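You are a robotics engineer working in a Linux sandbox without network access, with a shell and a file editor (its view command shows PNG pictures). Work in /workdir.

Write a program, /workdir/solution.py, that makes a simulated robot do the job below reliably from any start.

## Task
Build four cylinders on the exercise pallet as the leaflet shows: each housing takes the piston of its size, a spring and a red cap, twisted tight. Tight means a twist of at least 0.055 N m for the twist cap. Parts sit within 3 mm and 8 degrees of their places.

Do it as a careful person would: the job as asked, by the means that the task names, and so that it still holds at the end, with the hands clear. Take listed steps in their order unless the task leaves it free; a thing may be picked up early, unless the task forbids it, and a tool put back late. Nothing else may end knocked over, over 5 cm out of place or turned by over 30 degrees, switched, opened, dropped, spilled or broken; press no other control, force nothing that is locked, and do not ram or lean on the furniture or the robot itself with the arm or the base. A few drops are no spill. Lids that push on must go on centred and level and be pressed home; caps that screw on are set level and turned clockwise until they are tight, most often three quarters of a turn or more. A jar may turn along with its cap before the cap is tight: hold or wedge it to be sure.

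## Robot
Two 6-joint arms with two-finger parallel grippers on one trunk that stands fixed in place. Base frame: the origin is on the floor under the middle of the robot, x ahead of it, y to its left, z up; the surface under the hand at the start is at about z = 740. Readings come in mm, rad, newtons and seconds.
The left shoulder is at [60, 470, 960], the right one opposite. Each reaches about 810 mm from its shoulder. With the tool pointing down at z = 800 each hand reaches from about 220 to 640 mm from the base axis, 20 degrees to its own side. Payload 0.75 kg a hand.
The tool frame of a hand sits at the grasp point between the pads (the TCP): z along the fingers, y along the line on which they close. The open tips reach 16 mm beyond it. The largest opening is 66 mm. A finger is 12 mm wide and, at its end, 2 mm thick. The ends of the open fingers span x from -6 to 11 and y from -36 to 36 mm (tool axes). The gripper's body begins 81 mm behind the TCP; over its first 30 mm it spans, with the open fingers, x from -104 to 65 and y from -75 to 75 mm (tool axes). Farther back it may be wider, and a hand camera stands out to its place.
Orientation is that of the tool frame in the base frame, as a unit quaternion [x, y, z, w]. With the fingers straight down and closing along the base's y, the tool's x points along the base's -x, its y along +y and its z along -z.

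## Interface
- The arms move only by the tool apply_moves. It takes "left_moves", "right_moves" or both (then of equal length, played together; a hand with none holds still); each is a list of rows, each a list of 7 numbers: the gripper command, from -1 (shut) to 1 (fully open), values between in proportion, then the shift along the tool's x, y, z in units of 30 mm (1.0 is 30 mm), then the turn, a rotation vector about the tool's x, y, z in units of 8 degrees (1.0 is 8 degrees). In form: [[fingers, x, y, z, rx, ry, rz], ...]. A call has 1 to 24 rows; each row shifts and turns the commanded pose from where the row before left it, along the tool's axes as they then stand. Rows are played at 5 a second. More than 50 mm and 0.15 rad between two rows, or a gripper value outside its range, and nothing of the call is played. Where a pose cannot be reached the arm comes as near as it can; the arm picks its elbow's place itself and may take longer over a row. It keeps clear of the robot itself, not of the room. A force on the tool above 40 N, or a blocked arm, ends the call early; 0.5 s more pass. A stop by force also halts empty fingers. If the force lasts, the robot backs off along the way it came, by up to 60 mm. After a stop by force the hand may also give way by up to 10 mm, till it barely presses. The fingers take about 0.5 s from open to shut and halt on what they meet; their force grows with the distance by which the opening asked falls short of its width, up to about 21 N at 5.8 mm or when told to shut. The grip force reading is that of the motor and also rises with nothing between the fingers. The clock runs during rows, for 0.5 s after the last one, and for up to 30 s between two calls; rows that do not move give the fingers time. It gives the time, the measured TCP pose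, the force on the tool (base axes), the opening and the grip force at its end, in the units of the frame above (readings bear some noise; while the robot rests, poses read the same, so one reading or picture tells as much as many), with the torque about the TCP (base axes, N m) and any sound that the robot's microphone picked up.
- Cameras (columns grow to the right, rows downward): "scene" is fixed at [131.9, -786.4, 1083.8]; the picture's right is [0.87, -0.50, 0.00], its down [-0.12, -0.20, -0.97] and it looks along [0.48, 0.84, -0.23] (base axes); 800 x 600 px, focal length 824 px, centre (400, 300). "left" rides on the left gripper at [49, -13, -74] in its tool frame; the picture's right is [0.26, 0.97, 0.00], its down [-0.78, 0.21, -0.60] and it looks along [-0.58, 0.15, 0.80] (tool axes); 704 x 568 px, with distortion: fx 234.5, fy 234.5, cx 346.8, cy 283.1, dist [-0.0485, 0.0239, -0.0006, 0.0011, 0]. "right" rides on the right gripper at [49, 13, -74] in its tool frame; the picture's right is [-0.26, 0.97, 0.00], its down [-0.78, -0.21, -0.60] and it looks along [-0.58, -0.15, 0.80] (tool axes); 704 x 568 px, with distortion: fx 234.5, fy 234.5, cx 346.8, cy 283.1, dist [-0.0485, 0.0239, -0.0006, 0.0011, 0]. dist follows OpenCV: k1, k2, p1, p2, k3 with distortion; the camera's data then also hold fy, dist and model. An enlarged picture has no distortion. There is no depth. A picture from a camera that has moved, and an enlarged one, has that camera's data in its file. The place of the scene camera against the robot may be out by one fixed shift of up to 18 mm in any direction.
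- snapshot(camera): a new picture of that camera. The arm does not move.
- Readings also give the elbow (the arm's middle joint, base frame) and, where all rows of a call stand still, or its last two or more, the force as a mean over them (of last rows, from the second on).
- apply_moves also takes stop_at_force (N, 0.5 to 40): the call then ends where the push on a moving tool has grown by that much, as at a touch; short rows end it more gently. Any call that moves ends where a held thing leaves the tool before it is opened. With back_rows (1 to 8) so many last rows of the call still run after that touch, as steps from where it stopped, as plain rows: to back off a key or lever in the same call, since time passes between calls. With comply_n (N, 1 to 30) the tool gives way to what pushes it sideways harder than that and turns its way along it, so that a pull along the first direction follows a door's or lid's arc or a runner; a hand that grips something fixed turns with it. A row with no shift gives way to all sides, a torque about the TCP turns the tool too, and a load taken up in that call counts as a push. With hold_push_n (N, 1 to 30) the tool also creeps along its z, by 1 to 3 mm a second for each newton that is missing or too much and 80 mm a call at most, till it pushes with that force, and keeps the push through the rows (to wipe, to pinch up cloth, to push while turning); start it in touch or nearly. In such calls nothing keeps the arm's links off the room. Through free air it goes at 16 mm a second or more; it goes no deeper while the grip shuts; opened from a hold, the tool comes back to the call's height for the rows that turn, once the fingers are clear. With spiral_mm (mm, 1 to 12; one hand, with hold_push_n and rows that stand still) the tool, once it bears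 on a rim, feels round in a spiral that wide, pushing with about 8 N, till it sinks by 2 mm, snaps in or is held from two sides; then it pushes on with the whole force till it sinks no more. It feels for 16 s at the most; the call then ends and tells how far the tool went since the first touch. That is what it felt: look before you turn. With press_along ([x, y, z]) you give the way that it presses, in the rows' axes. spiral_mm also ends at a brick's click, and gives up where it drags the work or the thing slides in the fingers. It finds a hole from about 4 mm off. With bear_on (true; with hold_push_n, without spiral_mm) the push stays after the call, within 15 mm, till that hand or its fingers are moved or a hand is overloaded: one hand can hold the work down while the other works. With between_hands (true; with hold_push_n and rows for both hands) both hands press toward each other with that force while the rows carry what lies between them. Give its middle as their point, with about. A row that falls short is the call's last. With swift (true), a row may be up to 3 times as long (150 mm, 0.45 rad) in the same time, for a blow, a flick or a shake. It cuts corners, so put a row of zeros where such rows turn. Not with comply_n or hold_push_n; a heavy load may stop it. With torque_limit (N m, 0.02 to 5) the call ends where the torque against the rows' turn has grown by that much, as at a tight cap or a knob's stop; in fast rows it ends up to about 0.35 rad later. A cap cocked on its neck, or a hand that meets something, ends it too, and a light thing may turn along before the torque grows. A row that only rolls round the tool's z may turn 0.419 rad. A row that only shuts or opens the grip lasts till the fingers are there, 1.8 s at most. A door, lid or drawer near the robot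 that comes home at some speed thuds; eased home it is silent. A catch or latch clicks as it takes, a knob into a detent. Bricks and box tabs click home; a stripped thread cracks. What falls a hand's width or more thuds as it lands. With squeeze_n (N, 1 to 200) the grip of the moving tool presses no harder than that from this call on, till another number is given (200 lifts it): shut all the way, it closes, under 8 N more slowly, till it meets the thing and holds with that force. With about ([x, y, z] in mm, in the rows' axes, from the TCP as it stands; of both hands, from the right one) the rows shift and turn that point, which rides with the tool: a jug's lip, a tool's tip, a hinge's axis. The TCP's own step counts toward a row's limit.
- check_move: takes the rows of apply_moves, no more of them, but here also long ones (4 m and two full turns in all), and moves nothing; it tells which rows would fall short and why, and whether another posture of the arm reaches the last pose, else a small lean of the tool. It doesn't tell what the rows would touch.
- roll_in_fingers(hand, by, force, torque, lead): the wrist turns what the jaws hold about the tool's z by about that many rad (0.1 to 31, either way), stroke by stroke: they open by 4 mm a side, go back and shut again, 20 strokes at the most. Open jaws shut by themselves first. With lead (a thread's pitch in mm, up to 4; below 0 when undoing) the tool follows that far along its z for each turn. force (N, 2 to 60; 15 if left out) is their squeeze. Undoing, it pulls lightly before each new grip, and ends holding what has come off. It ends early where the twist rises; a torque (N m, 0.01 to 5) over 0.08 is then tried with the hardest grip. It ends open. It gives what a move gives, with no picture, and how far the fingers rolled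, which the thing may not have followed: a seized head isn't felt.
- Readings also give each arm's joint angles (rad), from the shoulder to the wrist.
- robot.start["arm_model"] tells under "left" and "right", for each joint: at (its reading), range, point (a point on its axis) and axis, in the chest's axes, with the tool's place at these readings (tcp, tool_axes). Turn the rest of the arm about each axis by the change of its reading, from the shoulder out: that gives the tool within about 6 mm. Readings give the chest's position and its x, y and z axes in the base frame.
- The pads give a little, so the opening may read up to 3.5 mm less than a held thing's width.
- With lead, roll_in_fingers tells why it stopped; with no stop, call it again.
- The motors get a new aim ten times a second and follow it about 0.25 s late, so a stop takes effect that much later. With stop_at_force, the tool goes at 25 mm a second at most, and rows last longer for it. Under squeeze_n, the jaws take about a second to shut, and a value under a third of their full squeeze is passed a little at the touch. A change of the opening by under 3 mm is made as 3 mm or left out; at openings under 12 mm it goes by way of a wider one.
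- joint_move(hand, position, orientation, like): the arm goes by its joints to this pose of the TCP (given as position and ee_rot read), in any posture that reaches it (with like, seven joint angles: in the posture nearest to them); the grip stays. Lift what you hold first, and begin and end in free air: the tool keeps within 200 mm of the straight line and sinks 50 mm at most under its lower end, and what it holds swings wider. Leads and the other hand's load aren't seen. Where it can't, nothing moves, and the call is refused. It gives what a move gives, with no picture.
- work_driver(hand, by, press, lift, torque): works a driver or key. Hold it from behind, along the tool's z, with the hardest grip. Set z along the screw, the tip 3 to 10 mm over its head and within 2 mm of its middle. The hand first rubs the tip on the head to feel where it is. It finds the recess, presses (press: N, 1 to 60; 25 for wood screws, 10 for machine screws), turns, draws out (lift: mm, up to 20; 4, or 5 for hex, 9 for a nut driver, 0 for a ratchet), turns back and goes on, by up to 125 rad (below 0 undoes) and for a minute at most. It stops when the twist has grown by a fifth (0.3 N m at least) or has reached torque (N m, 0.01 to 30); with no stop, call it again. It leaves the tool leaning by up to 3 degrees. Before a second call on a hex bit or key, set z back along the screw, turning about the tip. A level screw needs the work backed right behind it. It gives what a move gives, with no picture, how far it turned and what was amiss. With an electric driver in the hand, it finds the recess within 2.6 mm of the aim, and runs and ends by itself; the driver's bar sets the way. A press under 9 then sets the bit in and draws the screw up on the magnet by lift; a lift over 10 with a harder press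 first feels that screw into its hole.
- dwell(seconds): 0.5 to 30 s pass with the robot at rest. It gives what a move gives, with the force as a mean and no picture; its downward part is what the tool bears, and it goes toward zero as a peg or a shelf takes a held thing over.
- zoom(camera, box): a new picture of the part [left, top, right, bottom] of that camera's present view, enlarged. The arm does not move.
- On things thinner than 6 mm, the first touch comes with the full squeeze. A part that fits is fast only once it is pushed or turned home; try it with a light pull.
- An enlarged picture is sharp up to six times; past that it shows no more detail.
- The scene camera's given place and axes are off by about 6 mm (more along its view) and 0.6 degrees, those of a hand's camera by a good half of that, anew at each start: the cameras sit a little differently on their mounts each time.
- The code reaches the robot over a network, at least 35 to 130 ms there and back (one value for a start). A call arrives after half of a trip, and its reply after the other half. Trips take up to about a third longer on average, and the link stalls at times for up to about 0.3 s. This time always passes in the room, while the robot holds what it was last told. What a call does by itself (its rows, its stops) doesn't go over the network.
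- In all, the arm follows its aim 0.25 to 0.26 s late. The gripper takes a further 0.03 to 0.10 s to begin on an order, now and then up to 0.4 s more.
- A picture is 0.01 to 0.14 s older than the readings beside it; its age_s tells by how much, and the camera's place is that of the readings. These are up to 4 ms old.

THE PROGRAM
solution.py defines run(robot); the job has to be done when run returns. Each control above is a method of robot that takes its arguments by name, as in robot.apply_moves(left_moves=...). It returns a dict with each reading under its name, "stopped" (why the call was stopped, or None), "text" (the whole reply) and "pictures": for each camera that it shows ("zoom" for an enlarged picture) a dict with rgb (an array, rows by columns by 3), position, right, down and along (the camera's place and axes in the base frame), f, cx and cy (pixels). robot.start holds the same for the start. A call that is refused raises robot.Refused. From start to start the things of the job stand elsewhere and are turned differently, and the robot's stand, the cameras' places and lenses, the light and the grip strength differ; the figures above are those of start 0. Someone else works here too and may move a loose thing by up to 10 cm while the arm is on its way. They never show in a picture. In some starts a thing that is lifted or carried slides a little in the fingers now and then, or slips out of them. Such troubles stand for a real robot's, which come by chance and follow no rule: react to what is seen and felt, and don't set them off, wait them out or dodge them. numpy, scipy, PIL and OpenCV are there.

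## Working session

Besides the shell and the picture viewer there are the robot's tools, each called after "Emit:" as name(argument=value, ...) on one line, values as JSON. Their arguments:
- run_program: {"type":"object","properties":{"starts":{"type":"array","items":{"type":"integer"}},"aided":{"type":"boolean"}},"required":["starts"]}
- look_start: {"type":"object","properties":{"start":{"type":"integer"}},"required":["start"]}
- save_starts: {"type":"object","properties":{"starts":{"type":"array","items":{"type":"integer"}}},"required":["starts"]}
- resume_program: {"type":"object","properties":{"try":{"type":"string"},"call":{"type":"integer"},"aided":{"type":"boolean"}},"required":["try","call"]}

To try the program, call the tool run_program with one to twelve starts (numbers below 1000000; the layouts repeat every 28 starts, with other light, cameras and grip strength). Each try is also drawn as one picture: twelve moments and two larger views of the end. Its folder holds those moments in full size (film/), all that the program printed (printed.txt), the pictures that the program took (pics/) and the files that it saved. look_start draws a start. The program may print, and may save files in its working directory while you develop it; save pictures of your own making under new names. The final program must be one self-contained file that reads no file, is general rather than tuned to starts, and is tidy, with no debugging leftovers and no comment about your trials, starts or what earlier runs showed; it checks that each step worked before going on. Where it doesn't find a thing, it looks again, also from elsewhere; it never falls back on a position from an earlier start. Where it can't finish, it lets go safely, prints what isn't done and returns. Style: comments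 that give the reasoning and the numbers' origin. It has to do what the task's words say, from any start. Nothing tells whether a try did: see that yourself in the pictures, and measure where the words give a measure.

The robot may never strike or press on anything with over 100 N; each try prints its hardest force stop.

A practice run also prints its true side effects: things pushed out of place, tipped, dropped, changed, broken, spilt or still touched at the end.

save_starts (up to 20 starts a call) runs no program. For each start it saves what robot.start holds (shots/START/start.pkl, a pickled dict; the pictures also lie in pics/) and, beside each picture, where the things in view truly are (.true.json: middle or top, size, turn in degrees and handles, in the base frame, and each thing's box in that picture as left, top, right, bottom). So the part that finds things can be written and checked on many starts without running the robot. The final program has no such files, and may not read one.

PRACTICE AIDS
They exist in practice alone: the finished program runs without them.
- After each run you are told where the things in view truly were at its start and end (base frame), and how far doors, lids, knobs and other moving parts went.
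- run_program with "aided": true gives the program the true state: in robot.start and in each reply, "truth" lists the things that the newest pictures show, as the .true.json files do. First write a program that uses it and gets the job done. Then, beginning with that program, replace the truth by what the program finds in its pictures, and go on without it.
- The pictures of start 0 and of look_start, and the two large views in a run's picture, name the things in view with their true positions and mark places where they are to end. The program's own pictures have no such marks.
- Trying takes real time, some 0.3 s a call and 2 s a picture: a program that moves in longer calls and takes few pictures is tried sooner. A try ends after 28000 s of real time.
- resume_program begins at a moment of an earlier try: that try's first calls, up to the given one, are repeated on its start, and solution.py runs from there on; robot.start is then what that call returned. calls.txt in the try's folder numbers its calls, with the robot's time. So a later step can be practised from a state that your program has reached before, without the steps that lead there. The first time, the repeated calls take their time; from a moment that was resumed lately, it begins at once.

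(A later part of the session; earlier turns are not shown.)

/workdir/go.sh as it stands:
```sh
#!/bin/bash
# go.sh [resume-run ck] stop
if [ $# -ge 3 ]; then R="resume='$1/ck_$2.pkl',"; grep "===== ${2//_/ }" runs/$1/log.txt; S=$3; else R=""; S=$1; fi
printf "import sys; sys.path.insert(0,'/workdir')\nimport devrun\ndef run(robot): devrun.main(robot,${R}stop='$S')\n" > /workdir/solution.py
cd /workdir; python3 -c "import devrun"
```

```bash
cd /workdir && ./go.sh zzz && cat solution.py && cat tw.py && cat sm.sh
```

```text
import sys; sys.path.insert(0,'/workdir')
import devrun
def run(robot): devrun.main(robot,stop='zzz')
import sys,glob,re
for d in sorted(glob.glob(f'runs/{sys.argv[1]}_*')):
    if len(sys.argv)>2 and d[-3:] not in sys.argv[2:]: continue
    row=[];last=None;pend=None
    for l in open(d+'/log.txt'):
        m=re.search(r'yaw (-?\d+) REL (\d+)',l)
        if m:
            y,r=map(int,m.groups())
            if pend and last: row.append('%s(h%d c%d)'%(pend,(last[0]-y+180)%360-180,(last[1]-r+180)%360-180)); pend=None
            last=(y,r)
        m=re.search(r'twist (\w)\w+ lean (\d+).* rows (\d+) daz (-?[\d.]+) F \[(.*?)\] \[(.*)\]',l)
        if m:
            if pend: row.append(pend)
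            if not row: row.append(f'{d[-3:]} {m[1]}{m[2]} r{m[3]}')
            pend='%.0f/%.0f'%(float(m[6].split()[-1]),float(m[4]))
        if '=====' in l and (row or pend):
            print(*row,pend or ''); row=[]; pend=None; last=None
#!/bin/bash
for d in /workdir/runs/${1}_*; do echo "## $(basename $d) $(grep '=====' $d/log.txt | tail -1) $(grep cpu $d/log.txt | cut -d' ' -f2-)"; grep "MISHAP\|CHAOS\|SOUND\|GONE\|astray\|False\|Error\|Unfinished\|spare -\|LAG" $d/log.txt | cut -c1-${2:-110} | uniq -f1 | head -${3:-14}; grep GAIN $d/log.txt | cut -d' ' -f4- | tr '\n' '|'; echo; done
```

Emit:
run_program(starts=[370,398,357,376,353,354], aided=true)

```text
start 370: the program ran to its end; ended at 1324 s after 846 calls; force stops 0; side effects: none; picture: runs/071_start370/film.png
truly, at the start (base frame, mm): narrow housing middle [534.0, 274.0, 760.0], turned 76.0 degrees; narrow piston middle [458.0, 213.0, 746.0], turned -53.0 degrees; piston spring middle [666.0, -68.0, 747.0], turned -6.0 degrees; wide housing middle [549.0, 426.0, 760.0], turned 33.0 degrees; wide piston middle [456.0, 439.0, 755.0], turned -18.0 degrees; piston spring middle [663.0, -251.0, 756.0], turned 169.0 degrees; wide housing middle [632.0, 377.0, 760.0], turned 165.0 degrees; wide piston middle [597.0, 237.0, 760.0], turned 100.0 degrees; piston spring middle [442.0, -214.0, 747.0], turned 92.0 degrees; wide housing middle [640.0, 307.0, 760.0], turned -4.0 degrees; wide piston middle [483.0, 398.0, 760.0], turned 158.0 degrees; piston spring middle [448.0, -287.0, 747.0], turned 92.0 degrees; twist cap middle [610.0, -126.0, 762.0], turned -90.0 degrees; twist cap middle [610.0, -195.0, 762.0], turned -65.0 degrees; twist cap middle [610.0, -265.0, 762.0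], turned -40.0 degrees; twist cap middle [610.0, -335.0, 762.0], turned -15.0 degrees
truly, at the end (base frame, mm): narrow housing middle [576.0, 68.0, 801.0], turned 31.0 degrees; wide housing middle [576.0, 2.0, 801.0], turned -148.0 degrees; wide piston middle [464.0, 3.0, 804.0], turned -107.0 degrees; piston spring middle [465.0, 3.0, 804.0], turned -180.0 degrees; wide housing middle [465.0, 3.0, 801.0], turned 121.0 degrees; wide piston middle [576.0, 1.0, 804.0], turned -21.0 degrees; wide housing middle [465.0, 70.0, 801.0], turned -67.0 degrees; wide piston middle [465.0, 69.0, 804.0], turned 74.0 degrees; twist cap middle [576.0, 68.0, 814.0], turned -135.0 degrees; twist cap middle [576.0, 2.0, 814.0], turned -160.0 degrees; twist cap middle [465.0, 70.0, 814.0], turned -110.0 degrees; twist cap middle [465.0, 3.0, 814.0], turned -35.0 degrees; hose plug middle [498.0, -422.0, 746.0], turned -90.0 degrees; hose plug middle [498.0, 492.0, 746.0], turned 90.0 degrees; housing board middle [574.0, 319.0, 744.0], turned -87.0 degrees; cap board middle [565.0, -231.0, 753.0], turned -90.0 degrees
The far left cylinder is built; its cap took 0.09 N m.
The far right cylinder is built; its cap took 0.07 N m.
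Not sure: the near left cap is on and was turned, but not felt to be tight.
The near right cylinder is built; its cap took 0.06 N m.
DONE
calls 846 real 1187

start 398: the program ran to its end; ended at 1373 s after 863 calls; force stops 0; side effects: none; picture: runs/071_start398/film.png
truly, at the start (base frame, mm): narrow housing middle [534.0, 274.0, 760.0], turned 76.0 degrees; narrow piston middle [458.0, 213.0, 746.0], turned -53.0 degrees; piston spring middle [666.0, -68.0, 747.0], turned -6.0 degrees; wide housing middle [549.0, 426.0, 760.0], turned 33.0 degrees; wide piston middle [456.0, 439.0, 755.0], turned -18.0 degrees; piston spring middle [663.0, -251.0, 756.0], turned 169.0 degrees; wide housing middle [632.0, 377.0, 760.0], turned 165.0 degrees; wide piston middle [597.0, 237.0, 760.0], turned 100.0 degrees; piston spring middle [442.0, -214.0, 747.0], turned 92.0 degrees; wide housing middle [640.0, 307.0, 760.0], turned -4.0 degrees; wide piston middle [483.0, 398.0, 760.0], turned 158.0 degrees; piston spring middle [448.0, -287.0, 747.0], turned 92.0 degrees; twist cap middle [610.0, -126.0, 762.0], turned -90.0 degrees; twist cap middle [610.0, -195.0, 762.0], turned -65.0 degrees; twist cap middle [610.0, -265.0, 762.0], turned -40.0 degrees; twist cap middle [610.0, -334.0, 762.0], turned -15.0 degrees
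truly, at the end (base frame, mm): narrow housing middle [577.0, 68.0, 801.0], turned -13.0 degrees; wide housing middle [576.0, 1.0, 801.0], turned -129.0 degrees; wide piston middle [465.0, 2.0, 804.0], turned -106.0 degrees; piston spring middle [466.0, 2.0, 804.0], turned 177.0 degrees; wide housing middle [465.0, 2.0, 801.0], turned 117.0 degrees; wide housing middle [465.0, 69.0, 801.0], turned -40.0 degrees; wide piston middle [466.0, 69.0, 804.0], turned 78.0 degrees; twist cap middle [577.0, 68.0, 814.0], turned -150.0 degrees; twist cap middle [576.0, 1.0, 814.0], turned -160.0 degrees; twist cap middle [465.0, 69.0, 814.0], turned -35.0 degrees; twist cap middle [465.0, 2.0, 814.0], turned -41.0 degrees; hose plug middle [498.0, -422.0, 746.0], turned -90.0 degrees; hose plug middle [498.0, 492.0, 746.0], turned 90.0 degrees; housing board middle [574.0, 319.0, 744.0], turned -88.0 degrees; cap board middle [564.0, -231.0, 753.0], turned -89.0 degrees; hose plug middle [498.0, 528.0, 746.0], turned -90.0 degrees
Not sure: the far left cap is on and was turned, but not felt to be tight.
The far right cylinder is built; its cap took 0.09 N m.
The near left cylinder is built; its cap took 0.07 N m.
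The near right cylinder is built; its cap took 0.13 N m.
DONE
calls 863 real 1180

start 357: the program ran to its end; ended at 1052 s after 725 calls; force stops 0; side effects: none; picture: runs/071_start357/film.png
truly, at the start (base frame, mm): narrow housing middle [647.0, 351.0, 760.0], turned 175.0 degrees; narrow piston middle [477.0, 212.0, 760.0], turned 134.0 degrees; piston spring middle [561.0, -116.0, 756.0], turned -121.0 degrees; wide housing middle [473.0, 418.0, 760.0], turned -101.0 degrees; wide piston middle [592.0, 427.0, 760.0], turned -7.0 degrees; piston spring middle [685.0, -168.0, 747.0], turned -92.0 degrees; wide housing middle [650.0, 427.0, 760.0], turned 28.0 degrees; wide piston middle [489.0, 280.0, 760.0], turned 44.0 degrees; piston spring middle [525.0, -265.0, 756.0], turned -90.0 degrees; wide housing middle [669.0, 148.0, 757.0], turned 166.0 degrees; wide piston middle [548.0, 230.0, 760.0], turned -64.0 degrees; piston spring middle [413.0, -303.0, 748.0], turned 71.0 degrees; twist cap middle [610.0, -126.0, 762.0], turned -90.0 degrees; twist cap middle [610.0, -195.0, 762.0], turned -65.0 degrees; twist cap middle [610.0, -265.0, 762.0], turned -40.0 degrees; twist cap middle [610.0, -335.0, 762.0], turned -15.0 degrees
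truly, at the end (base frame, mm): narrow housing middle [576.0, 69.0, 801.0], turned 115.0 degrees; wide housing middle [576.0, 1.0, 801.0], turned -16.0 degrees; wide piston middle [465.0, 3.0, 804.0], turned -67.0 degrees; wide housing middle [465.0, 3.0, 801.0], turned -34.0 degrees; wide housing middle [465.0, 69.0, 801.0], turned 136.0 degrees; twist cap middle [576.0, 69.0, 814.0], turned -151.0 degrees; twist cap middle [576.0, 1.0, 814.0], turned -134.0 degrees; twist cap middle [465.0, 69.0, 814.0], turned -113.0 degrees; twist cap middle [465.0, 3.0, 814.0], turned -37.0 degrees; hose plug middle [498.0, -422.0, 746.0], turned -90.0 degrees; hose plug middle [498.0, 492.0, 746.0], turned 90.0 degrees; housing board middle [565.0, 300.0, 744.0], turned -90.0 degrees; cap board middle [569.0, -229.0, 753.0], turned -89.0 degrees; hose plug middle [498.0, 528.0, 746.0], turned -90.0 degrees; hose plug middle [498.0, 557.0, 746.0], turned 90.0 degrees; air hose middle [601.0, -440.0, 743.0]
Not sure: the far left cap is on and was turned, but not felt to be tight.
The far right cylinder is built; its cap took 0.06 N m.
Not sure: the near left cap is on and was turned, but not felt to be tight.
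The near right cylinder is built; its cap took 0.11 N m.
DONE
calls 725 real 973

start 376: the program ran to its end; ended at 1409 s after 854 calls; force stops 0; side effects: none; picture: runs/071_start376/film.png
truly, at the start (base frame, mm): narrow housing middle [471.0, 285.0, 760.0], turned 147.0 degrees; narrow piston middle [677.0, 161.0, 746.0], turned 117.0 degrees; piston spring middle [670.0, -173.0, 756.0], turned -35.0 degrees; wide housing middle [638.0, 411.0, 760.0], turned 146.0 degrees; wide piston middle [477.0, 227.0, 760.0], turned 90.0 degrees; piston spring middle [562.0, -393.0, 747.0], turned 1.0 degrees; wide housing middle [544.0, 395.0, 760.0], turned -60.0 degrees; wide piston middle [469.0, 377.0, 760.0], turned -80.0 degrees; piston spring middle [456.0, -226.0, 748.0], turned -31.0 degrees; wide housing middle [579.0, 259.0, 760.0], turned 131.0 degrees; wide piston middle [623.0, 315.0, 760.0], turned -92.0 degrees; piston spring middle [530.0, -214.0, 756.0], turned -113.0 degrees; twist cap middle [617.0, -134.0, 762.0], turned -91.0 degrees; twist cap middle [615.0, -204.0, 762.0], turned -66.0 degrees; twist cap middle [614.0, -273.0, 762.0], turned -41.0 degrees; twist cap middle [612.0, -343.0, 762.0], turned -16.0 degrees
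truly, at the end (base frame, mm): narrow housing middle [576.0, 68.0, 801.0], turned 70.0 degrees; narrow piston middle [577.0, 68.0, 804.0], turned -134.0 degrees; wide housing middle [576.0, 1.0, 801.0], turned 26.0 degrees; wide piston middle [576.0, 1.0, 804.0], turned 166.0 degrees; wide housing middle [465.0, 2.0, 801.0], turned -109.0 degrees; wide piston middle [466.0, 68.0, 804.0], turned -118.0 degrees; wide housing middle [465.0, 69.0, 801.0], turned 110.0 degrees; wide piston middle [466.0, 2.0, 804.0], turned -133.0 degrees; twist cap middle [576.0, 68.0, 814.0], turned -136.0 degrees; twist cap middle [576.0, 1.0, 814.0], turned -90.0 degrees; twist cap middle [465.0, 69.0, 814.0], turned -39.0 degrees; twist cap middle [465.0, 2.0, 814.0], turned -43.0 degrees; hose plug middle [498.0, -422.0, 746.0], turned -90.0 degrees; hose plug middle [498.0, -458.0, 746.0], turned 90.0 degrees; housing board middle [560.0, 280.0, 744.0], turned -92.0 degrees; cap board middle [572.0, -236.0, 753.0], turned -91.0 degrees
The far left cylinder is built; its cap took 0.07 N m.
Not sure: the far right cap is on and was turned, but not felt to be tight.
The near left cylinder is built; its cap took 0.06 N m.
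The near right cylinder is built; its cap took 0.12 N m.
DONE
calls 854 real 1407

start 353: the program ran to its end; ended at 1266 s after 845 calls; force stops 0; side effects: none; picture: runs/071_start353/film.png
truly, at the start (base frame, mm): narrow housing middle [634.0, 345.0, 760.0], turned -45.0 degrees; narrow piston middle [482.0, 318.0, 760.0], turned -82.0 degrees; piston spring middle [481.0, -115.0, 756.0], turned 17.0 degrees; wide housing middle [664.0, 236.0, 760.0], turned -171.0 degrees; wide piston middle [525.0, 482.0, 760.0], turned -93.0 degrees; piston spring middle [680.0, -275.0, 747.0], turned -90.0 degrees; wide housing middle [637.0, 436.0, 760.0], turned -42.0 degrees; wide piston middle [593.0, 280.0, 760.0], turned -134.0 degrees; piston spring middle [497.0, -209.0, 756.0], turned 129.0 degrees; wide housing middle [453.0, 386.0, 758.0], turned 128.0 degrees; wide piston middle [475.0, 466.0, 760.0], turned 62.0 degrees; piston spring middle [445.0, -297.0, 747.0], turned 91.0 degrees; twist cap middle [610.0, -76.0, 762.0], turned -90.0 degrees; twist cap middle [610.0, -145.0, 762.0], turned -65.0 degrees; twist cap middle [610.0, -215.0, 762.0], turned -40.0 degrees; twist cap middle [610.0, -285.0, 762.0], turned -15.0 degrees
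truly, at the end (base frame, mm): narrow housing middle [576.0, 118.0, 801.0], turned -83.0 degrees; narrow piston middle [576.0, 118.0, 804.0], turned -77.0 degrees; wide housing middle [576.0, 51.0, 801.0], turned 146.0 degrees; wide piston middle [464.0, 51.0, 804.0], turned -168.0 degrees; wide housing middle [464.0, 51.0, 801.0], turned -121.0 degrees; wide piston middle [577.0, 51.0, 804.0], turned -146.0 degrees; wide housing middle [466.0, 119.0, 801.0], turned -142.0 degrees; wide piston middle [466.0, 118.0, 804.0], turned 0.0 degrees; twist cap middle [576.0, 118.0, 814.0], turned -100.0 degrees; twist cap middle [576.0, 51.0, 814.0], turned -84.0 degrees; twist cap middle [466.0, 119.0, 814.0], turned -136.0 degrees; twist cap middle [464.0, 51.0, 814.0], turned -74.0 degrees; hose plug middle [498.0, -372.0, 746.0], turned -90.0 degrees; hose plug middle [498.0, -408.0, 746.0], turned 90.0 degrees; hose plug middle [498.0, -437.0, 746.0], turned -90.0 degrees; hose plug middle [498.0, -473.0, 746.0], turned 90.0 degrees
The far left cylinder is built; its cap took 0.08 N m.
Not sure: the far right cap is on and was turned, but not felt to be tight.
The near left cylinder is built; its cap took 0.09 N m.
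Not sure: the near right cap is on and was turned, but not felt to be tight.
DONE
calls 845 real 1171

start 354: the program ran to its end; ended at 1100 s after 723 calls; force stops 0; side effects: none; picture: runs/071_start354/film.png
truly, at the start (base frame, mm): narrow housing middle [502.0, 360.0, 760.0], turned -46.0 degrees; narrow piston middle [594.0, 382.0, 760.0], turned 28.0 degrees; piston spring middle [472.0, -170.0, 756.0], turned 125.0 degrees; wide housing middle [477.0, 448.0, 759.0], turned -90.0 degrees; wide piston middle [517.0, 229.0, 760.0], turned 136.0 degrees; piston spring middle [527.0, -140.0, 756.0], turned 163.0 degrees; wide housing middle [570.0, 445.0, 759.0], turned -40.0 degrees; wide piston middle [646.0, 233.0, 760.0], turned 85.0 degrees; piston spring middle [502.0, -296.0, 756.0], turned 71.0 degrees; wide housing middle [457.0, 274.0, 758.0], turned -93.0 degrees; wide piston middle [613.0, 163.0, 760.0], turned 82.0 degrees; piston spring middle [499.0, -260.0, 756.0], turned 171.0 degrees; twist cap middle [612.0, -133.0, 762.0], turned -93.0 degrees; twist cap middle [608.0, -203.0, 762.0], turned -68.0 degrees; twist cap middle [604.0, -272.0, 762.0], turned -43.0 degrees; twist cap middle [600.0, -342.0, 762.0], turned -18.0 degrees
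truly, at the end (base frame, mm): narrow housing middle [575.0, 68.0, 801.0], turned -119.0 degrees; narrow piston middle [575.0, 68.0, 804.0], turned -34.0 degrees; wide housing middle [575.0, 0.0, 801.0], turned 111.0 degrees; wide piston middle [575.0, 0.0, 804.0], turned 21.0 degrees; wide housing middle [465.0, 1.0, 801.0], turned 159.0 degrees; wide piston middle [465.0, 1.0, 804.0], turned 34.0 degrees; wide housing middle [465.0, 69.0, 801.0], turned 13.0 degrees; wide piston middle [465.0, 69.0, 804.0], turned 44.0 degrees; piston spring middle [464.0, 0.0, 804.0], turned 172.0 degrees; twist cap middle [575.0, 68.0, 814.0], turned -77.0 degrees; twist cap middle [575.0, 0.0, 814.0], turned -99.0 degrees; twist cap middle [465.0, 69.0, 814.0], turned -119.0 degrees; twist cap middle [465.0, 1.0, 814.0], turned -45.0 degrees; hose plug middle [498.0, -422.0, 746.0], turned -90.0 degrees; housing board middle [565.0, 300.0, 744.0], turned -90.0 degrees; hose plug middle [498.0, 492.0, 746.0], turned 90.0 degrees
The far left cylinder is built; its cap took 0.07 N m.
The far right cylinder is built; its cap took 0.06 N m.
The near left cylinder is built; its cap took 0.09 N m.
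The near right cylinder is built; its cap took 0.09 N m.
DONE
calls 723 real 1007
```

```bash
cd /workdir && python3 tw.py 071; grep -h "twist" runs/071_start370/log.txt | cut -c1-150
```

```text
353 l20 r8 8/-1(h3 c45) 17/-1(h5 c0) 13/-0(h7 c0) 22/-0(h4 c0) 
353 l30 r8 14/1(h2 c44) 9/0(h8 c-1) 16/0(h3 c1) 12/0(h6 c0) 13/-0(h7 c0) 11/-0(h6 c0) 
353 l15 r8 6/0(h7 c45) 15/-1(h7 c0) 19/-1(h4 c1) 
353 r30 r8 8/-1(h2 c45) 11/-0(h7 c0) 6/-0(h7 c0) 9/-0(h7 c0) 12/-0(h15 c0) 12/-0(h10 c0) 
354 l30 r8 -1/-1(h2 c45) 10/-0(h2 c0) 6/0(h2 c0) 
354 r45 r8 2/-0(h1 c46) 8/-0(h7 c0) 3/-0(h8 c0) 8/-0(h2 c0) 4/-0(h5 c0) 11/-0(h3 c-1) 
354 r35 r8 2/0(h2 c44) 4/-0(h11 c0) 7/-0(h6 c1) 11/-1(h4 c-1) 10/0(h2 c0) 
354 r20 r8 7/-0(h2 c46) 1/-0(h10 c0) 10/-1(h3 c-1) 10/-0(h3 c1) 
357 l30 r8 3/-0(h3 c44) 6/-1(h7 c0) 4/-0(h5 c0) 6/-1(h5 c0) 6/-0(h8 c0) 7/-1(h9 c1) 
357 r45 r8 -1/-0(h2 c45) 5/-0(h2 c0) 7/-0(h2 c0) 
357 r35 r8 5/-0(h2 c45) 8/-0(h7 c0) 13/-0(h2 c0) -1/0(h8 c0) 5/-0(h10 c0) 10/0(h8 c0) 
357 r20 r8 4/0(h2 c45) 15/-1(h6 c0) 16/-1(h4 c0) 
370 l30 r8 2/-0(h1 c45) 11/0(h3 c0) 11/-0(h3 c0) 
370 r45 r8 -1/0(h2 c45) 2/-0(h11 c0) 6/-0(h2 c0) 5/-0(h12 c0) 7/0(h7 c0) 
370 r35 r8 2/-0(h1 c46) 10/-0(h3 c-1) 7/0(h7 c1) 8/-0(h7 c0) 4/-0(h7 c0) -6/0(h11 c-1) 
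370 r20 r8 1/-1(h2 c45) 14/-0(h3 c1) 7/-1(h4 c-1) 
376 l30 r8 1/-0(h2 c44) 9/-1(h2 c14) 8/-0(h2 c0) 
376 r45 r8 3/0(h2 c45) 7/-0(h9 c1) -3/0(h8 c-1) 11/-0(h3 c0) 9/-0(h6 c0) 5/-0(h4 c0) 
376 r35 r8 1/-0(h2 c42) 8/-1(h1 c4) 8/-1(h3 c-1) 
376 r20 r8 -1/0(h2 c44) 12/-1(h3 c1) 4/-1(h6 c0) 11/-1(h4 c0) 
398 l30 r8 9/0(h1 c46) 7/-0(h6 c0) 6/0(h6 c-1) 4/-0(h5 c0) 4/0(h9 c0) 10/0(h8 c1) 
398 r45 r8 -6/0(h2 c46) -6/-0(h7 c0) 2/-0(h4 c0) 3/-0(h2 c1) 
398 r35 r8 -3/-1(h2 c45) 6/-0(h2 c0) 4/-1(h2 c0) 
398 r20 r8 -1/-1(h2 c46) 12/-0(h6 c-1) 16/-1(h5 c0) 
#615   twist left lean 30.00 rows 8 daz -0.09 F [-6.   3.9 23. ] [2.]
#624   twist left lean 30.00 rows 8 daz 0.33 F [-6.5  4.2 22.6] [ 2.  10.8]
#632   twist left lean 30.00 rows 8 daz -0.11 F [-1.7  0.3 24. ] [ 2.  10.8 10.8]
#668   twist right lean 45.00 rows 8 daz 0.13 F [-1.5 -2.4 25. ] [-1.]
#677   twist right lean 45.00 rows 8 daz -0.25 F [-3.3 -4.6 23.3] [-1.   1.9]
#686   twist right lean 45.00 rows 8 daz -0.49 F [ 2.9  1.7 24.1] [-1.   1.9  5.7]
#694   twist right lean 45.00 rows 8 daz -0.27 F [ 0.4 -1.5 23.2] [-1.   1.9  5.7  4.6]
#704   twist right lean 45.00 rows 8 daz 0.20 F [-3.8 -4.1 24.6] [-1.   1.9  5.7  4.6  6.9]
#740   twist right lean 35.00 rows 8 daz -0.44 F [-2.6 -4.6 27.1] [2.2]
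#750   twist right lean 35.00 rows 8 daz -0.18 F [-1.5 -4.9 25.6] [2.2 9.7]
#758   twist right lean 35.00 rows 8 daz 0.11 F [-2.9 -6.1 23.8] [2.2 9.7 6.9]
#767   twist right lean 35.00 rows 8 daz -0.13 F [-4.4 -7.  23.6] [2.2 9.7 6.9 7.8]
#776   twist right lean 35.00 rows 8 daz -0.25 F [-3.4 -6.7 26.9] [2.2 9.7 6.9 7.8 3.6]
#785   twist right lean 35.00 rows 8 daz 0.13 F [-3.6 -5.6 23.2] [ 2.2  9.7  6.9  7.8  3.6 -6.5]
#825   twist right lean 20.00 rows 8 daz -0.96 F [-0.7 -0.3 24.7] [0.9]
#834   twist right lean 20.00 rows 8 daz -0.05 F [-0.6 -1.8 23.5] [ 0.9 14.4]
#842   twist right lean 20.00 rows 8 daz -0.53 F [-5.7 -8.7 22.9] [ 0.9 14.4  7.1]
```

```bash
cd /workdir && grep -l "torque_limit" *.py old/* runs/*/solution.py src_bak_*/* 2>/dev/null | head -20; grep -n "torque_limit" *.py | cut -c1-220 | head; grep -il "torque" runs/*/calls.txt | head; ls runs | head -60 | tr '\n' ' '
```

```text
e45.py
runs/031_start26/solution.py
e45.py:23:            arm.play([aims[i] for i in idx],**({'torque_limit':lim} if lim else {}))
003_start0 004_start4 005_start3 006_start4 007_start0 008_start4 009_start4 010_start15 010_start2 010_start6 010_start7 011_start15 011_start45 011_start7 012_start0 013_start0 014_start26 015_start26 016_start26 017_start26 018_start26 019_start26 020_start26 021_start26 022_start26 023_start26 024_start26 025_start26 026_start26 027_start26 028_start26 029_start26 030_start26 031_start26 032_start26 033_start26 034_start17 034_start20 034_start3 034_start5 034_start6 034_start9 035_start17 035_start3 036_start3 037_start17 038_start17 039_start3 040_start17 041_start17 042_start17 043_start17 044_start17 045_start17 046_start113 046_start114 046_start115 046_start116 047_start114 048_start114 
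```

```bash
cd /workdir && sed -n 1,200p exp.py | cut -c1-200 | head -120; cat L.sh
```

```text
# dev harness for experiments
import sys; sys.path.insert(0,'/workdir/src'); sys.path.insert(0,'/workdir')
import pickle,time,os,glob,json
from d_arm import *
np.set_printoptions(precision=2,suppress=True,linewidth=170)
class Counted:
    def __init__(s,robot,n=0): s.__dict__.update(r=robot,n=n,start=robot.start,Refused=robot.Refused)
    def __getattr__(s,name):
        if name.startswith('__'): raise AttributeError(name)
        def f(**k):
            s.n+=1; return getattr(s.r,name)(**k)
        return f
    def __getstate__(s): return {'n':s.n}
    def __setstate__(s,d): s.__dict__.update(d)
def checkpoint(name,rb,state):
    pickle.dump((rb,state),open(f'ck_{name}.pkl','wb')); print('CHECKPOINT',name,rb.n)
def restore(robot,path):
    rb,state=pickle.load(open('/workdir/runs/'+path,'rb')); rb.__dict__.update(r=robot,start=robot.start,Refused=robot.Refused); return rb,state
def start_no(): return int(os.getcwd().split('start')[-1].split('_')[0])
def truth0(s):
    th={}
    for f in glob.glob(f'/workdir/shots/{s%28}/pics/*.true.json'):
        for t in json.load(open(f))['things']: th[(t['name'],tuple(t['centre']))]=t
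    return [th[k] for k in sorted(th)]
def az_to(arm,p): d=np.asarray(p)[:2]-SHOULDER[arm.side][:2]; return np.arctan2(d[1],d[0])
N=[0]
def show(v,items,name):
    im=v.rgb[:,:,::-1].copy()
    for S,T in items:
        for u in v.outline(S,T)[1][::2]: cv2.circle(im,tuple(np.round(u*16).astype(int)),14,(255,0,255),-1,cv2.LINE_AA,4)
    N[0]+=1; cv2.imwrite(f'x{N[0]:02d}_{name}.jpg',im)
def cal_fingers(arm):
    offs=[]
    for w in (20,40):
        arm.fingers(w); H=arm.hand; v=arm.look(H[:3,3],52); v.covers=[]
        sc,T=v.find(Fingers(arm.width),v.at_depths([H],[0,0,0],np.arange(-12,13,2)),15,.4)
        o=(inv(H)@T)[:3,3]; print('fingers',arm.side,'%.2f'%sc,o); offs.append(o)
    arm.given_mount=shifted(arm.given_mount,-np.mean(offs,0))
def solve(arms,obs,pal):
    def res(p):
        P=pose(about_z(p[26]),[p[24],p[25],PLATE]); out=[]
        for side,q,X in obs:
            a=arms[side]; e=p[:12] if side=='left' else p[12:24]; H=a.hand_at(q,e); T=H@a.mount(e)@X
            out+=[H[:3,3]-apply(P@inv(T),H[:3,3]),rotvec(T[:3,:3]@P[:3,:3].T)/DEG*2.5]
        prior=np.r_[[1.5*DEG]*3,[3*DEG]*3,[.5*DEG]*3,[1.5]*3]
        return np.r_[np.concatenate(out),.5*p[:12]/prior,.5*p[12:24]/prior]
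    p=np.r_[arms['left'].errors,arms['right'].errors,pal[:2,3],np.arctan2(pal[1,0],pal[0,0])]
    s=least_squares(res,p,loss='soft_l1',x_scale='jac')
    arms['left'].errors,arms['right'].errors=s.x[:12],s.x[12:24]
    print('solve',len(obs),'rms %.2f'%np.sqrt(np.mean(s.fun[:-24]**2)),s.fun[-30:-24],s.x[24:26],'%.2f'%(s.x[26]/DEG))
    return pose(about_z(s.x[26]),[s.x[24],s.x[25],PLATE])
def see_pallet(arm,pal,rough,covers=()):
    v=arm.look(pal[:3,3],100); v.covers+=list(covers)
    if rough:
        G=[T for y in (-6,-3,0,3,6) for dz in (-9,0,9) for T in tipped(shifted(pal@pose(about_z(y*DEG)),UP*dz),[0,0,0],[(0,1),(4,3)])]
        sc,T=v.find(PALLET,G,55,1.5,keep=8)
    else: sc,T=v.find(PALLET,[pal],15,1.0)
    return sc,T,v
def calibrate(arms,pal):
    obs=[]
    for arm in arms.values():
        s=1 if arm.side=='left' else -1
        home=pose(leaning(0,0),[330,330*s,900])
        arm.sweep(home); cal_fingers(arm); arm.fingers(66)
        for k,(daz,lean,roll,h) in enumerate([(0,25,0,90),(30,42,0,60),(-30,42,0,60),(0,25,35,70),(0,25,-35,70)]):
            R=leaning(az_to(arm,pal[:3,3])+daz*DEG,lean*DEG,roll*DEG)
            H=pose(R,pal[:3,3]-R@[15,0,h/np.cos(lean*DEG)])
            if not arm.reaches(H): print('unreach',arm.joints(H)); continue
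            arm.sweep(H); sc,T,v=see_pallet(arm,pal,k<2)
            print(arm.side,'pallet %.2f'%sc,T[:3,3],rotvec(T[:3,:3])/DEG,'miss',arm.hand[:3,3]-H[:3,3],'sag',arm.sag*1e3)
            if sc>.55: obs.append((arm.side,v.q,inv(v.camera)@T)); pal=solve(arms,obs,pal)
        arm.sweep(home); print('errors',arm.errors[:9]/DEG,arm.errors[9:])
    return pal,obs

GRAIN={'housing':1.0,'piston':.7,'spring':.5,'cap':1.0}
def see(arm,kind,T,reach=12,tilts=((0,1),),depths=(-6,0,6),covers=(),tag='',half=None,v=None):
    S=SHAPES[kind]; mid=[0,0,S.height/2]
    if v is None: v=arm.look(apply(T,mid),half or S.radius+reach+6); v.covers+=list(covers)
    G=tipped(T,mid,tilts)
    if kind=='spring': G=[g@pose(about_z(a)) for g in G for a in np.arange(6)*np.pi/3]
    sc,X=v.find(S,v.at_depths(G,mid,depths),reach,GRAIN[kind.split()[-1]])
    print('  see',tag,kind,'%.2f'%sc,X[:3,3],'d',X[:3,3]-T[:3,3],'axis',X[:2,2]/DEG); show(v,[(S,X)],tag)
    return sc,X,v
def rep(arm,tag,H=None):
    r=arm.reply; s=arm.side
    print(tag,'#%d'%arm.robot.n,'hand',arm.hand[:3,3],'' if H is None else 'miss %s %s'%(arm.hand[:3,3]-H[:3,3],rotvec(arm.hand[:3,:3]@H[:3,:3].T)/DEG),'F',r[s+'_force'],'T',r[s+'_ft_torque'],'w',r[s+
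def least_lean(arm,p,lo=10):
    for l in range(lo,60):
        if all(arm.reaches(pose(leaning(az_to(arm,p),l*DEG),np.asarray(p)+UP*dz)) for dz in (-3,30)): return l*DEG
SAG=np.array([0,-15,0,0,-2,0])/1e3
def slant(arm,p,ro=.6,la=.2):
    az=az_to(arm,p); return -UP+ro*level(az)+la*level(az+np.pi/2)
def go(arm,H,how='glide',step=6,**k):
    arm.sag=SAG.copy()
    return arm.sweep(H) if how=='sweep' else arm.glide(H,step,**k)
def to(arm,p,step=3): arm.shift(p-arm.hand[:3,3],step)
def pick(arm,kind,c,h,opening,lean,squeeze=200,deep=2):
    S=SHAPES[kind]; T=pose(p=np.array(c)-UP*S.height/2); R=leaning(az_to(arm,c),lean); d=slant(arm,c)
    def grasp(T,back): return pose(R,apply(T,[0,0,h])+R[:,2]*deep-d*back)
    arm.opening=opening
    go(arm,shifted(grasp(T,45),UP*30),'sweep'); go(arm,grasp(T,40))
    sc,T,v=see(arm,kind,T,25,((0,1),(5,3)),(-14,-7,0,7,14),tag='pre')
    to(arm,grasp(T,18)[:3,3],5); sc,T,v=see(arm,kind,T,8,tag='near')
    H=grasp(T,0); to(arm,grasp(T,7)[:3,3]); to(arm,H[:3,3]); rep(arm,'at',H)
    for k in range(3):
        if norm(arm.hand[:3,3]-H[:3,3])>1.2: to(arm,H[:3,3]); rep(arm,'again',H)
    arm.fingers(0,squeeze); rep(arm,'shut',H); X=inv(arm.hand)@T
    go(arm,shifted(arm.hand,UP*30),step=5); rep(arm,'lifted')
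    sc,T,v=see(arm,kind,arm.hand@X,8,((0,1),(8,4)),tag='held'); X=inv(v.hand)@T; print('  in hand',X[:3,3])
    return X
def insert(arm,kind,X,P,az,find,enter,depth):
    """P: foot's final place; find(view covers)->P; enter: height over P where it starts to engage"""
    S=SHAPES[kind]; d=slant(arm,P)
    go(arm,shifted(hand_for(arm,X,P+UP*enter-d*40,az),UP*10),'sweep'); go(arm,hand_for(arm,X,P+UP*enter-d*28,az))
    to(arm,hand_for(arm,X,P+UP*enter-d*12,az)[:3,3],4)
    def measure(tag):
        nonlocal X,P
        v=arm.look(apply(arm.hand@X,[0,0,0]),48)
        sc,T,v=see(arm,kind,v.hand@X,6,tag=tag,v=v); X=inv(v.hand)@T
        v.covers.append((S,T)); P=find(v,P); print('   off',T[:3,3]-P); return T[:3,3]-P
#!/bin/bash
# L.sh RUN_startS from to [drop-regex]
echo "## $1"; awk -v a=$2 -v b=$3 '{n=substr($1,2)+0; if(n>=a&&n<=b)print}' /workdir/runs/$1/log.txt | grep -v "travel\|recognise [a-z ]* 0\.[0-4]\|home \[\|${4:-zzzz}" | cut -c1-${5:-140} | tr -s ' '
```

```bash
cd /workdir && cat e45.py; for d in runs/031_start26 runs/045_start17; do echo == $d; cut -c1-200 $d/printed.txt | head -50; done; grep -n "torque_limit" runs/031_start26/solution.py
```

```text
from devrun import *
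import h_planning
def wrench(arm,top):
    r=arm.reply; F=np.array(r[arm.side+'_force']); T=np.array(r[arm.side+'_ft_torque'])
    tcp=(arm.hand@inv(TIP))[:3,3]
    return (T+np.cross((tcp-top)/1000,F))[2],F,(inverse(arm.side,arm.aim)-arm.q)*1000
def stroke(job,pocket,F,spread,pieces=4,lim=0,back=False,n=13):
    cap=job.room.built[pocket][-1]; top=apply(cap.pose,UP*8)
    arm,poses=strokes(job.room,sorted(job.arms,key=lambda a:a is not job.arm),pocket)
    if back: poses=poses[::-1]
    poses=poses[:n+1]
    way,arm.opening=arm.slant(top),spread
    job.travel(arm,shifted(poses[0],-22*way))
    v=arm.look(cap.middle,36); s,T=sight(v,CAP,cap.pose,4,((0,1),),2); show(v,[(CAP.shape,T)],'cap',cap.pose)
    poses=[shifted(H,(apply(T,UP*8)-top)*[1,1,0]) for H in poses]; top=top+(apply(T,UP*8)-top)*[1,1,0]
    arm.home_in(shifted(poses[0],2.5*UP),way,(1.5,1.5,2))
    note('STROKE',F,spread,'lim',lim,'back',back)
    try:
        arm.play([arm.bearing_down(poses[0],F*t) for t in (.1,.25,.5,.75,1,1)])
        aims=[arm.bearing_down(H,F,o) for H,o in zip(poses,poses[1:])]
        w=wrench(arm,top); note('   press Tz %.3f'%w[0],w[1],w[2])
        for idx in np.array_split(np.arange(len(aims)),pieces):
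            arm.play([aims[i] for i in idx],**({'torque_limit':lim} if lim else {}))
            w=wrench(arm,top); note('   twist Tz %.3f'%w[0],w[1],w[2],'drift',apply(arm.hand,[5.05,0,0])-top)
        H=arm.hand; arm.play([arm.bearing_down(H,F*t) for t in (.5,0)]+[arm.bearing_down(shifted(H,UP*z),0) for z in (8,16,22)])
    except Mishap as m:
        arm.rise(22)
def work(job):
    LIMIT[0]=10**6; p='far left'
    stroke(job,p,21,28); stroke(job,p,21,28); stroke(job,p,21,28)
    for lim in (.06,.1,.15): stroke(job,p,21,28,1,lim)
    stroke(job,p,21,28,3,back=True,n=10)
    stroke(job,p,21,28,1,.06)
    stroke(job,p,21,28,3,back=True,n=8)
    stroke(job,p,27,31); stroke(job,p,27,31)
    for lim in (.1,.15,.2): stroke(job,p,27,31,1,lim)
    job.arm.look(job.room.built[p][-1].middle,36)
== runs/031_start26
   home 0 [ 1.54 -0.45 -0.58]
   home 1 [0.25 0.62 0.75]
      TRUE  housing [464.0, -1.0] yaw 148.0 tilt 0 z [789.0, 814.0] | cap [465.0, 1.0] yaw -91.0 tilt 3 z [814.0, 826.0] | REL 121
down #134 hand [463.28   1.13 819.34]  F [0.0, -0.2, 4.5] T [-0.17, 0.16, -0.09] w 38.2 20.9 
      TRUE  housing [464.0, 0.0] yaw 148.0 tilt 0 z [789.0, 814.0] | cap [466.0, 5.0] yaw -90.0 tilt 5 z [812.0, 824.0] | REL 122
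open #137 hand [462.58   0.09 818.07]  F [-1.4, -2.0, 1.8] T [0.08, -0.08, 0.07] w 50.3 0.0 
      TRUE  housing [464.0, 0.0] yaw 148.0 tilt 0 z [789.0, 814.0] | cap [466.0, 5.0] yaw -90.0 tilt 4 z [812.0, 824.0] | REL 122
  see on cap 0.86 [462.13   0.29 814.61] d [1.59 4.93 4.35] axis [-1.59 -3.39]
      TRUE  housing [464.0, 0.0] yaw 148.0 tilt 0 z [789.0, 814.0] | cap [466.0, 5.0] yaw -90.0 tilt 4 z [812.0, 824.0] | REL 122
   home 0 [-1.16  0.66 -1.12]
press 12 0.00 #145 hand [463.55   1.18 823.12] miss [ 0.24 -3.33 -2.02] [-0.93 -0.83  0.79] F [-3.4, -2.8, 9.8] T [0.13, 0.0, -0.07] w 30.4 0.1 
      TRUE  housing [464.0, -1.0] yaw 149.0 tilt 0 z [789.0, 814.0] | cap [466.0, 4.0] yaw -90.0 tilt 4 z [812.0, 823.0] | REL 121
twist #147 hand [466.63   0.7  822.54] miss [ 3.32 -3.81 -2.59] [  0.33   1.35 -51.26] F [-0.9, -3.8, 12.2] T [0.11, -0.01, 0.04] w 30.4 0.5 
      TRUE  housing [464.0, 1.0] yaw 136.0 tilt 0 z [789.0, 814.0] | cap [469.0, 7.0] yaw -126.0 tilt 4 z [812.0, 823.0] | REL 98
['stopped', 'text', 'time_s', 'truth', 'pictures']
  see on cap 0.83 [465.48   2.48 814.77] d [3.34 2.19 0.16] axis [-0.29 -0.1 ]
   home 0 [-1.91  0.99  2.28]
   home 1 [ 0.5  -0.32 -0.78]
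press 12 0.00 #155 hand [463.95   0.55 822.35] miss [ 0.65 -3.96 -2.79] [-1.17 -0.87  0.73] F [-4.2, -3.8, 12.1] T [0.09, -0.11, -0.06] w 30.3 0.1 
      TRUE  housing [465.0, 1.0] yaw 136.0 tilt 0 z [789.0, 814.0] | cap [470.0, 7.0] yaw -125.0 tilt 5 z [812.0, 823.0] | REL 99
twist #157 hand [468.23  -1.59 822.16] miss [ 4.92 -6.09 -2.98] [  0.07   1.36 -50.85] F [-0.9, -5.0, 11.3] T [0.02, -0.11, 0.07] w 30.4 0.0 
      TRUE  housing [464.0, 1.0] yaw 131.0 tilt 0 z [789.0, 814.0] | cap [473.0, 3.0] yaw -165.0 tilt 5 z [811.0, 824.0] | REL 64
['stopped', 'text', 'time_s', 'truth', 'pictures']
  see on cap 0.85 [468.6   -0.98 814.86] d [ 3.12 -3.47  0.09] axis [-0.23 -0.  ]
   home 0 [ 0.33 -0.95 -1.51]
press 12 0.00 #164 hand [464.87  -0.05 822.71] miss [ 1.56 -4.55 -2.42] [-1.26 -1.08  1.  ] F [-4.7, -3.3, 10.7] T [0.06, -0.22, -0.05] w 30.3 0.0 
      TRUE  housing [465.0, 0.0] yaw 131.0 tilt 4 z [788.0, 817.0] | cap [475.0, 2.0] yaw -164.0 tilt 5 z [812.0, 825.0] | REL 65
twist #166 hand [469.71  -1.53 823.23] miss [ 6.4  -6.04 -1.91] [  0.14   0.86 -50.62] F [1.4, -2.2, 9.9] T [0.05, -0.11, 0.09] w 30.1 0.1 
      TRUE  housing [464.0, -1.0] yaw 128.0 tilt 3 z [788.0, 816.0] | cap [469.0, -4.0] yaw -174.0 tilt 4 z [813.0, 824.0] | REL 58
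['stopped', 'text', 'time_s', 'truth', 'pictures']
  see on cap 0.35 [456.7  -11.59 818.83] d [-11.9  -10.61   3.96] axis [3.89 8.22]
   home 0 [-0.4  -0.99  0.2 ]
press 25 0.02 #173 hand [467.57  -6.75 814.23] miss [  4.26 -11.26 -10.91] [-3.15 -1.37  1.08] F [-2.4, -3.7, 20.5] T [0.07, 0.08, 0.01] w 32.3 4.4 
      TRUE  housing [464.0, 1.0] yaw 123.0 tilt 0 z [789.0, 814.0] | cap [476.0, -11.0] yaw -163.0 tilt 55 z [793.0, 844.0] | REL 74
STOP stopped in row 3 (right hand): the torque grew by the amount asked; the commanded pose is now the measured one
twist #175 hand [467.49  -8.4  816.82] miss [  4.18 -12.91  -8.31] [-2.59 -0.51 -4.7 ] F [-6.0, -6.3, 0.9] T [0.04, -0.14, 0.01] w 30.4 0.0 
      TRUE  housing [464.0, 1.0] yaw 123.0 tilt 0 z [789.0, 814.0] | cap [482.0, -12.0] yaw -139.0 tilt 62 z [785.0, 836.0] | REL 98
['stopped', 'text', 'time_s', 'stopped in row 3 (right hand)', 'truth', 'pictures']
  see on cap 0.31 [458.62 -10.46 818.69] d [ 1.92  1.13 -0.13] axis [5.08 6.44]
   home 0 [0.86 1.2  0.18]
press 25 0.04 #182 hand [463.11   0.27 813.47] miss [ -0.2   -4.23 -11.67] [-2.82 -1.89  2.47] F [-4.8, -3.5, 23.7] T [-0.02, -0.33, -0.06] w 30.1 0.0 
      TRUE  housing [465.0, 0.0] yaw 123.0 tilt 2 z [788.0, 815.0] |
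STOP stopped in row 3 (right hand): the torque grew by the amount asked; the commanded pose is now the measured one
twist #184 hand [463.9    0.53 815.6 ] miss [ 0.6  -3.98 -9.54] [-2.55 -2.15 -0.79] F [-6.3, -5.6, -0.1] T [0.04, -0.15, -0.01] w 30.3 0.1 
      TRUE  housing [465.0, 1.0] yaw 122.0 tilt 0 z [789.0, 814.0] |
['stopped', 'text', 'time_s', 'stopped in row 3 (right hand)', 'truth', 'pictures']
  see on cap 0.39 [459.17  -5.85 806.79] d [  0.55   4.61 -11.91] axis [2.83 6.52]
   home 0 [-2.35  0.79  0.27]
   home 1 [ 2.47 -0.25  0.99]
   home 2 [-2.07 -0.5  -1.15]
== runs/045_start17
DONE
calls 727 real 329
19:        twist2(A,c,-50*DEG,F,H=H,**({'torque_limit':lim} if lim else {})); rep(A,'twist',H); tr(A,P)
```

```bash
cd /workdir && grep -v "travel\|home" runs/045_start17/log.txt | cut -c1-150 | tr -s ' ' | head -90
```

```text
#608 TRUE housing[577 118] t0 z[789 814] cap[577 118] t0 z[811 819] yaw -63 REL 178
#610 STROKE 21 28 lim 0 back False
#611 press Tz 0.025 [ 5.9 -3.9 23.2] [ -4.4 37.8 44.3 -16.9 -0.4 -3. ]
#612 twist Tz 0.060 [ 5.9 -4.9 21.8] [ 3. 31.6 47.6 -16.5 -0.6 10. ] drift [-0.9 -0.2 -1.8]
#613 twist Tz 0.006 [-5.4 3.6 19.8] [ 6.6 39.5 38.4 -7.2 2.8 10.1] drift [-1.3 -0. -2.2]
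#614 twist Tz 0.053 [-6.6 5.4 21.9] [10.2 45.2 34.9 0.2 2.6 17.2] drift [-0.9 0. -2.3]
#615 twist Tz 0.109 [-6.5 2.7 21.7] [13.9 49.1 26.4 9.7 11.9 26.8] drift [-0.9 0. -2.5]
#618 TRUE housing[575 119] t0 z[789 814] cap[575 119] t0 z[810 818] yaw -66 REL 134
#620 STROKE 21 28 lim 0 back False
#621 press Tz -0.020 [ 2.3 -0.4 20.7] [ -2.2 39.5 36.9 -21.5 4.9 -0.1]
#622 twist Tz 0.164 [ 3.1 -2.4 22.8] [ 2.1 30.4 48.4 -5.5 -10.1 9.9] drift [-3.3 -0. -2.4]
#623 twist Tz 0.181 [-4.7 3.3 22.8] [ 7.2 37. 42.5 -3.3 -8.7 19.4] drift [-3.1 0. -2.4]
#624 twist Tz 0.104 [-6.2 3.3 21.4] [13.4 45.7 31.3 -3.1 5. 29.4] drift [-2.2 -0.8 -2.5]
#625 twist Tz 0.158 [-6.9 3.2 21.8] [16.4 46.7 29. 9. 11.1 28.2] drift [-1.6 -1.2 -2.5]
#628 TRUE housing[576 118] t0 z[789 814] cap[576 118] t0 z[810 818] yaw -79 REL 134
#631 STROKE 21 28 lim 0 back False
#632 press Tz 0.079 [ 6.1 -2.9 23.4] [ -2.4 36. 42.4 -20.9 1.6 2.3]
#633 twist Tz 0.157 [ 3.2 -3. 20.6] [ 4.5 34.2 40. -11.5 -4.2 17. ] drift [-3.9 -0.1 -2.3]
#634 twist Tz 0.184 [-7.2 4.5 23. ] [ 8. 38.9 38.1 -3.2 -9. 23.8] drift [-4.1 0.2 -2.5]
#635 twist Tz 0.145 [-6. 3.6 21.5] [12.2 47.1 28.6 0.9 4.1 27.1] drift [-2.6 -0.3 -2.4]
#636 twist Tz 0.095 [-7.1 2.2 21.4] [17.4 47.7 27.2 8.7 11.2 31. ] drift [-2. -1.5 -2.3]
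#639 TRUE housing[577 118] t0 z[789 814] cap[577 118] t0 z[810 818] yaw -87 REL 133
#641 STROKE 21 28 lim 0.06 back False
#642 press Tz 0.038 [ 6.8 -4.7 21.9] [ -3.5 38.1 38. -15. 4. -3.6]
#643 twist Tz 0.105 [-6.3 2.6 20.3] [18.8 45.6 31.3 5.6 6. 33.2] drift [-2.2 -1.7 -2.3]
#646 TRUE housing[577 118] t0 z[789 814] cap[577 118] t0 z[810 818] yaw -95 REL 134
#648 STROKE 21 28 lim 0.10 back False
#649 press Tz -0.048 [ 1.9 -0.4 19.9] [ -1.2 40.1 34.3 -15.8 5.2 -3.3]
#650 STOPPED stopped in row 7 (left hand): the torque grew by the amount asked; the commanded pose is now the measured one
#653 TRUE housing[577 118] t0 z[789 814] cap[577 118] t0 z[810 818] yaw -100 REL 134
#655 STROKE 21 28 lim 0.15 back False
#656 press Tz 0.023 [-1.5 3.2 21.3] [ -5.9 44.5 25.8 -16.6 11.6 -6.8]
#657 twist Tz 0.151 [-5.3 1.7 20.7] [15.5 45.4 30.8 12.1 5.6 23.8] drift [-1.9 -1.6 -2.6]
#660 TRUE housing[577 118] t0 z[789 814] cap[577 118] t0 z[810 818] yaw -108 REL 134
#663 STROKE 21 28 lim 0 back True
#664 press Tz 0.044 [ 3.1 -3.3 21.8] [ 5.9 45.4 24.1 21.8 11.8 3.5]
#665 twist Tz -0.049 [ 3.8 -4. 19.7] [ 2.7 39.9 27.6 7.4 8. -4.1] drift [-0.9 3.8 -2.2]
#666 twist Tz -0.008 [ 2.9 -2.2 21.8] [-2. 41.7 31.9 3.5 -1.4 -7.3] drift [-1. 3.5 -2.4]
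#667 twist Tz -0.032 [-6. 6. 21.9] [ -7.5 52.3 19.9 3.9 7. -19.1] drift [-1.1 3. -2. ]
#670 TRUE housing[577 118] t0 z[789 814] cap[577 118] t0 z[811 819] yaw -105 REL 163
#672 STROKE 21 28 lim 0.06 back False
#673 press Tz -0.025 [-3.1 2.8 19.7] [ -3.9 48.2 20.1 -14.1 14.3 -8. ]
#674 STOPPED stopped in row 4 (left hand): the torque grew by the amount asked; the commanded pose is now the measured one
#677 TRUE housing[576 119] t0 z[789 814] cap[576 119] t0 z[810 818] yaw -105 REL 154
#679 STROKE 21 28 lim 0 back True
#680 press Tz 0.039 [-4. 1.7 21.2] [ 7.7 45.1 25.1 17.6 9.9 3.1]
#681 twist Tz 0.011 [ 6.3 -5. 20.3] [ 4.7 37. 33.4 11.1 4.9 -5. ] drift [-1. 1.8 -2.1]
#682 twist Tz 0.017 [ 5.5 -3.3 20.9] [ -0.3 39.7 29.8 7.7 11. -12.7] drift [-0.8 1.6 -2.3]
#683 twist Tz -0.066 [-6.8 5. 20.7] [ -1.3 49.5 20.6 -1.4 10. -14.9] drift [-1.1 1.3 -2. ]
#686 TRUE housing[576 119] t0 z[789 814] cap[576 119] t0 z[811 819] yaw -103 REL 184
#688 STROKE 27 31 lim 0 back False
#689 press Tz 0.028 [ 5.3 -3. 27.8] [ -4.9 61.4 30.7 -27.7 19.2 -6.3]
#690 twist Tz 0.158 [ 6.5 -4.5 30.5] [ 1.8 48.8 47.5 -16.5 3.5 4. ] drift [-2.9 -1.7 -2.3]
#691 twist Tz 0.092 [ 3.8 -4.1 32.9] [ 5.4 56.8 37.3 -4.8 11. 1.4] drift [-2.4 -1.2 -2.7]
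#692 twist Tz 0.064 [-1.8 0.8 28.1] [11.8 64.7 30.2 0.9 12.5 8.8] drift [-2.6 -1.2 -2.6]
#693 twist Tz 0.069 [-9.8 4.9 26.9] [15.9 68.2 24. 10.5 15.6 14.6] drift [-2.7 -0.3 -2.8]
#696 TRUE housing[576 119] t0 z[789 814] cap[576 119] t0 z[810 818] yaw -106 REL 140
#698 STROKE 27 31 lim 0 back False
#699 press Tz 0.047 [ 5.4 -3.7 28.7] [ -5.6 60.4 29.5 -26.5 20.1 -10. ]
#700 twist Tz 0.110 [ 5.2 -3.6 29. ] [ 0.7 48. 45.7 -16.5 6.3 0.5] drift [-2.7 -1. -2.8]
#701 twist Tz 0.280 [ 3.4 -4.5 31.3] [ 5.3 57.7 33.3 -6.8 12. 19.1] drift [-3. -0.4 -3. ]
#702 twist Tz 0.176 [-8.8 5.8 26.7] [11.1 64.9 27.7 -0.6 12.7 24.5] drift [-2.8 -0.3 -2.8]
#703 twist Tz 0.174 [-7.6 2.4 26.4] [18.2 65.5 27.9 5.3 14.8 33.3] drift [-2.7 -0.9 -2.7]
#706 TRUE housing[576 118] t0 z[789 814] cap[576 118] t0 z[810 818] yaw -129 REL 125
#708 STROKE 27 31 lim 0.10 back False
#709 press Tz 0.041 [ 4.1 -2.5 29.3] [ -7.9 58.1 33.8 -22.8 14.2 -13.8]
#710 twist Tz 0.108 [-7.5 3.7 26.6] [19.2 68.6 20.4 4.6 21.8 23.7] drift [-3.1 -1.2 -2.9]
#713 TRUE housing[576 118] t0 z[789 814] cap[576 118] t0 z[810 818] yaw -143 REL 125
#716 STROKE 27 31 lim 0.15 back False
#717 press Tz -0.040 [-2.4 5.3 29.3] [ -5.5 54.9 38.5 -31.8 11.5 -9. ]
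#718 STOPPED stopped in row 4 (left hand): the torque grew by the amount asked; the commanded pose is now the measured one
#721 TRUE housing[577 118] t0 z[789 814] cap[577 118] t0 z[810 818] yaw -144 REL 125
#723 STROKE 27 31 lim 0.20 back False
#724 press Tz 0.009 [-0.3 2.4 25.9] [ -8.9 55.1 43.4 -15.8 5.5 -12.4]
#725 twist Tz 0.259 [-16.5 8.6 33.3] [11.7 75.1 11.9 6.1 1.3 14.2] drift [-5.9 5.3 -3.6]
#727 TRUE housing[577 118] t0 z[789 814] cap[577 118] t0 z[810 818] yaw -158 REL 125
#727 apply_moves 106 rows 593 time 177.27
#727 zoom 15 rows 0 time 13.70
#727 cpu 3.62
```

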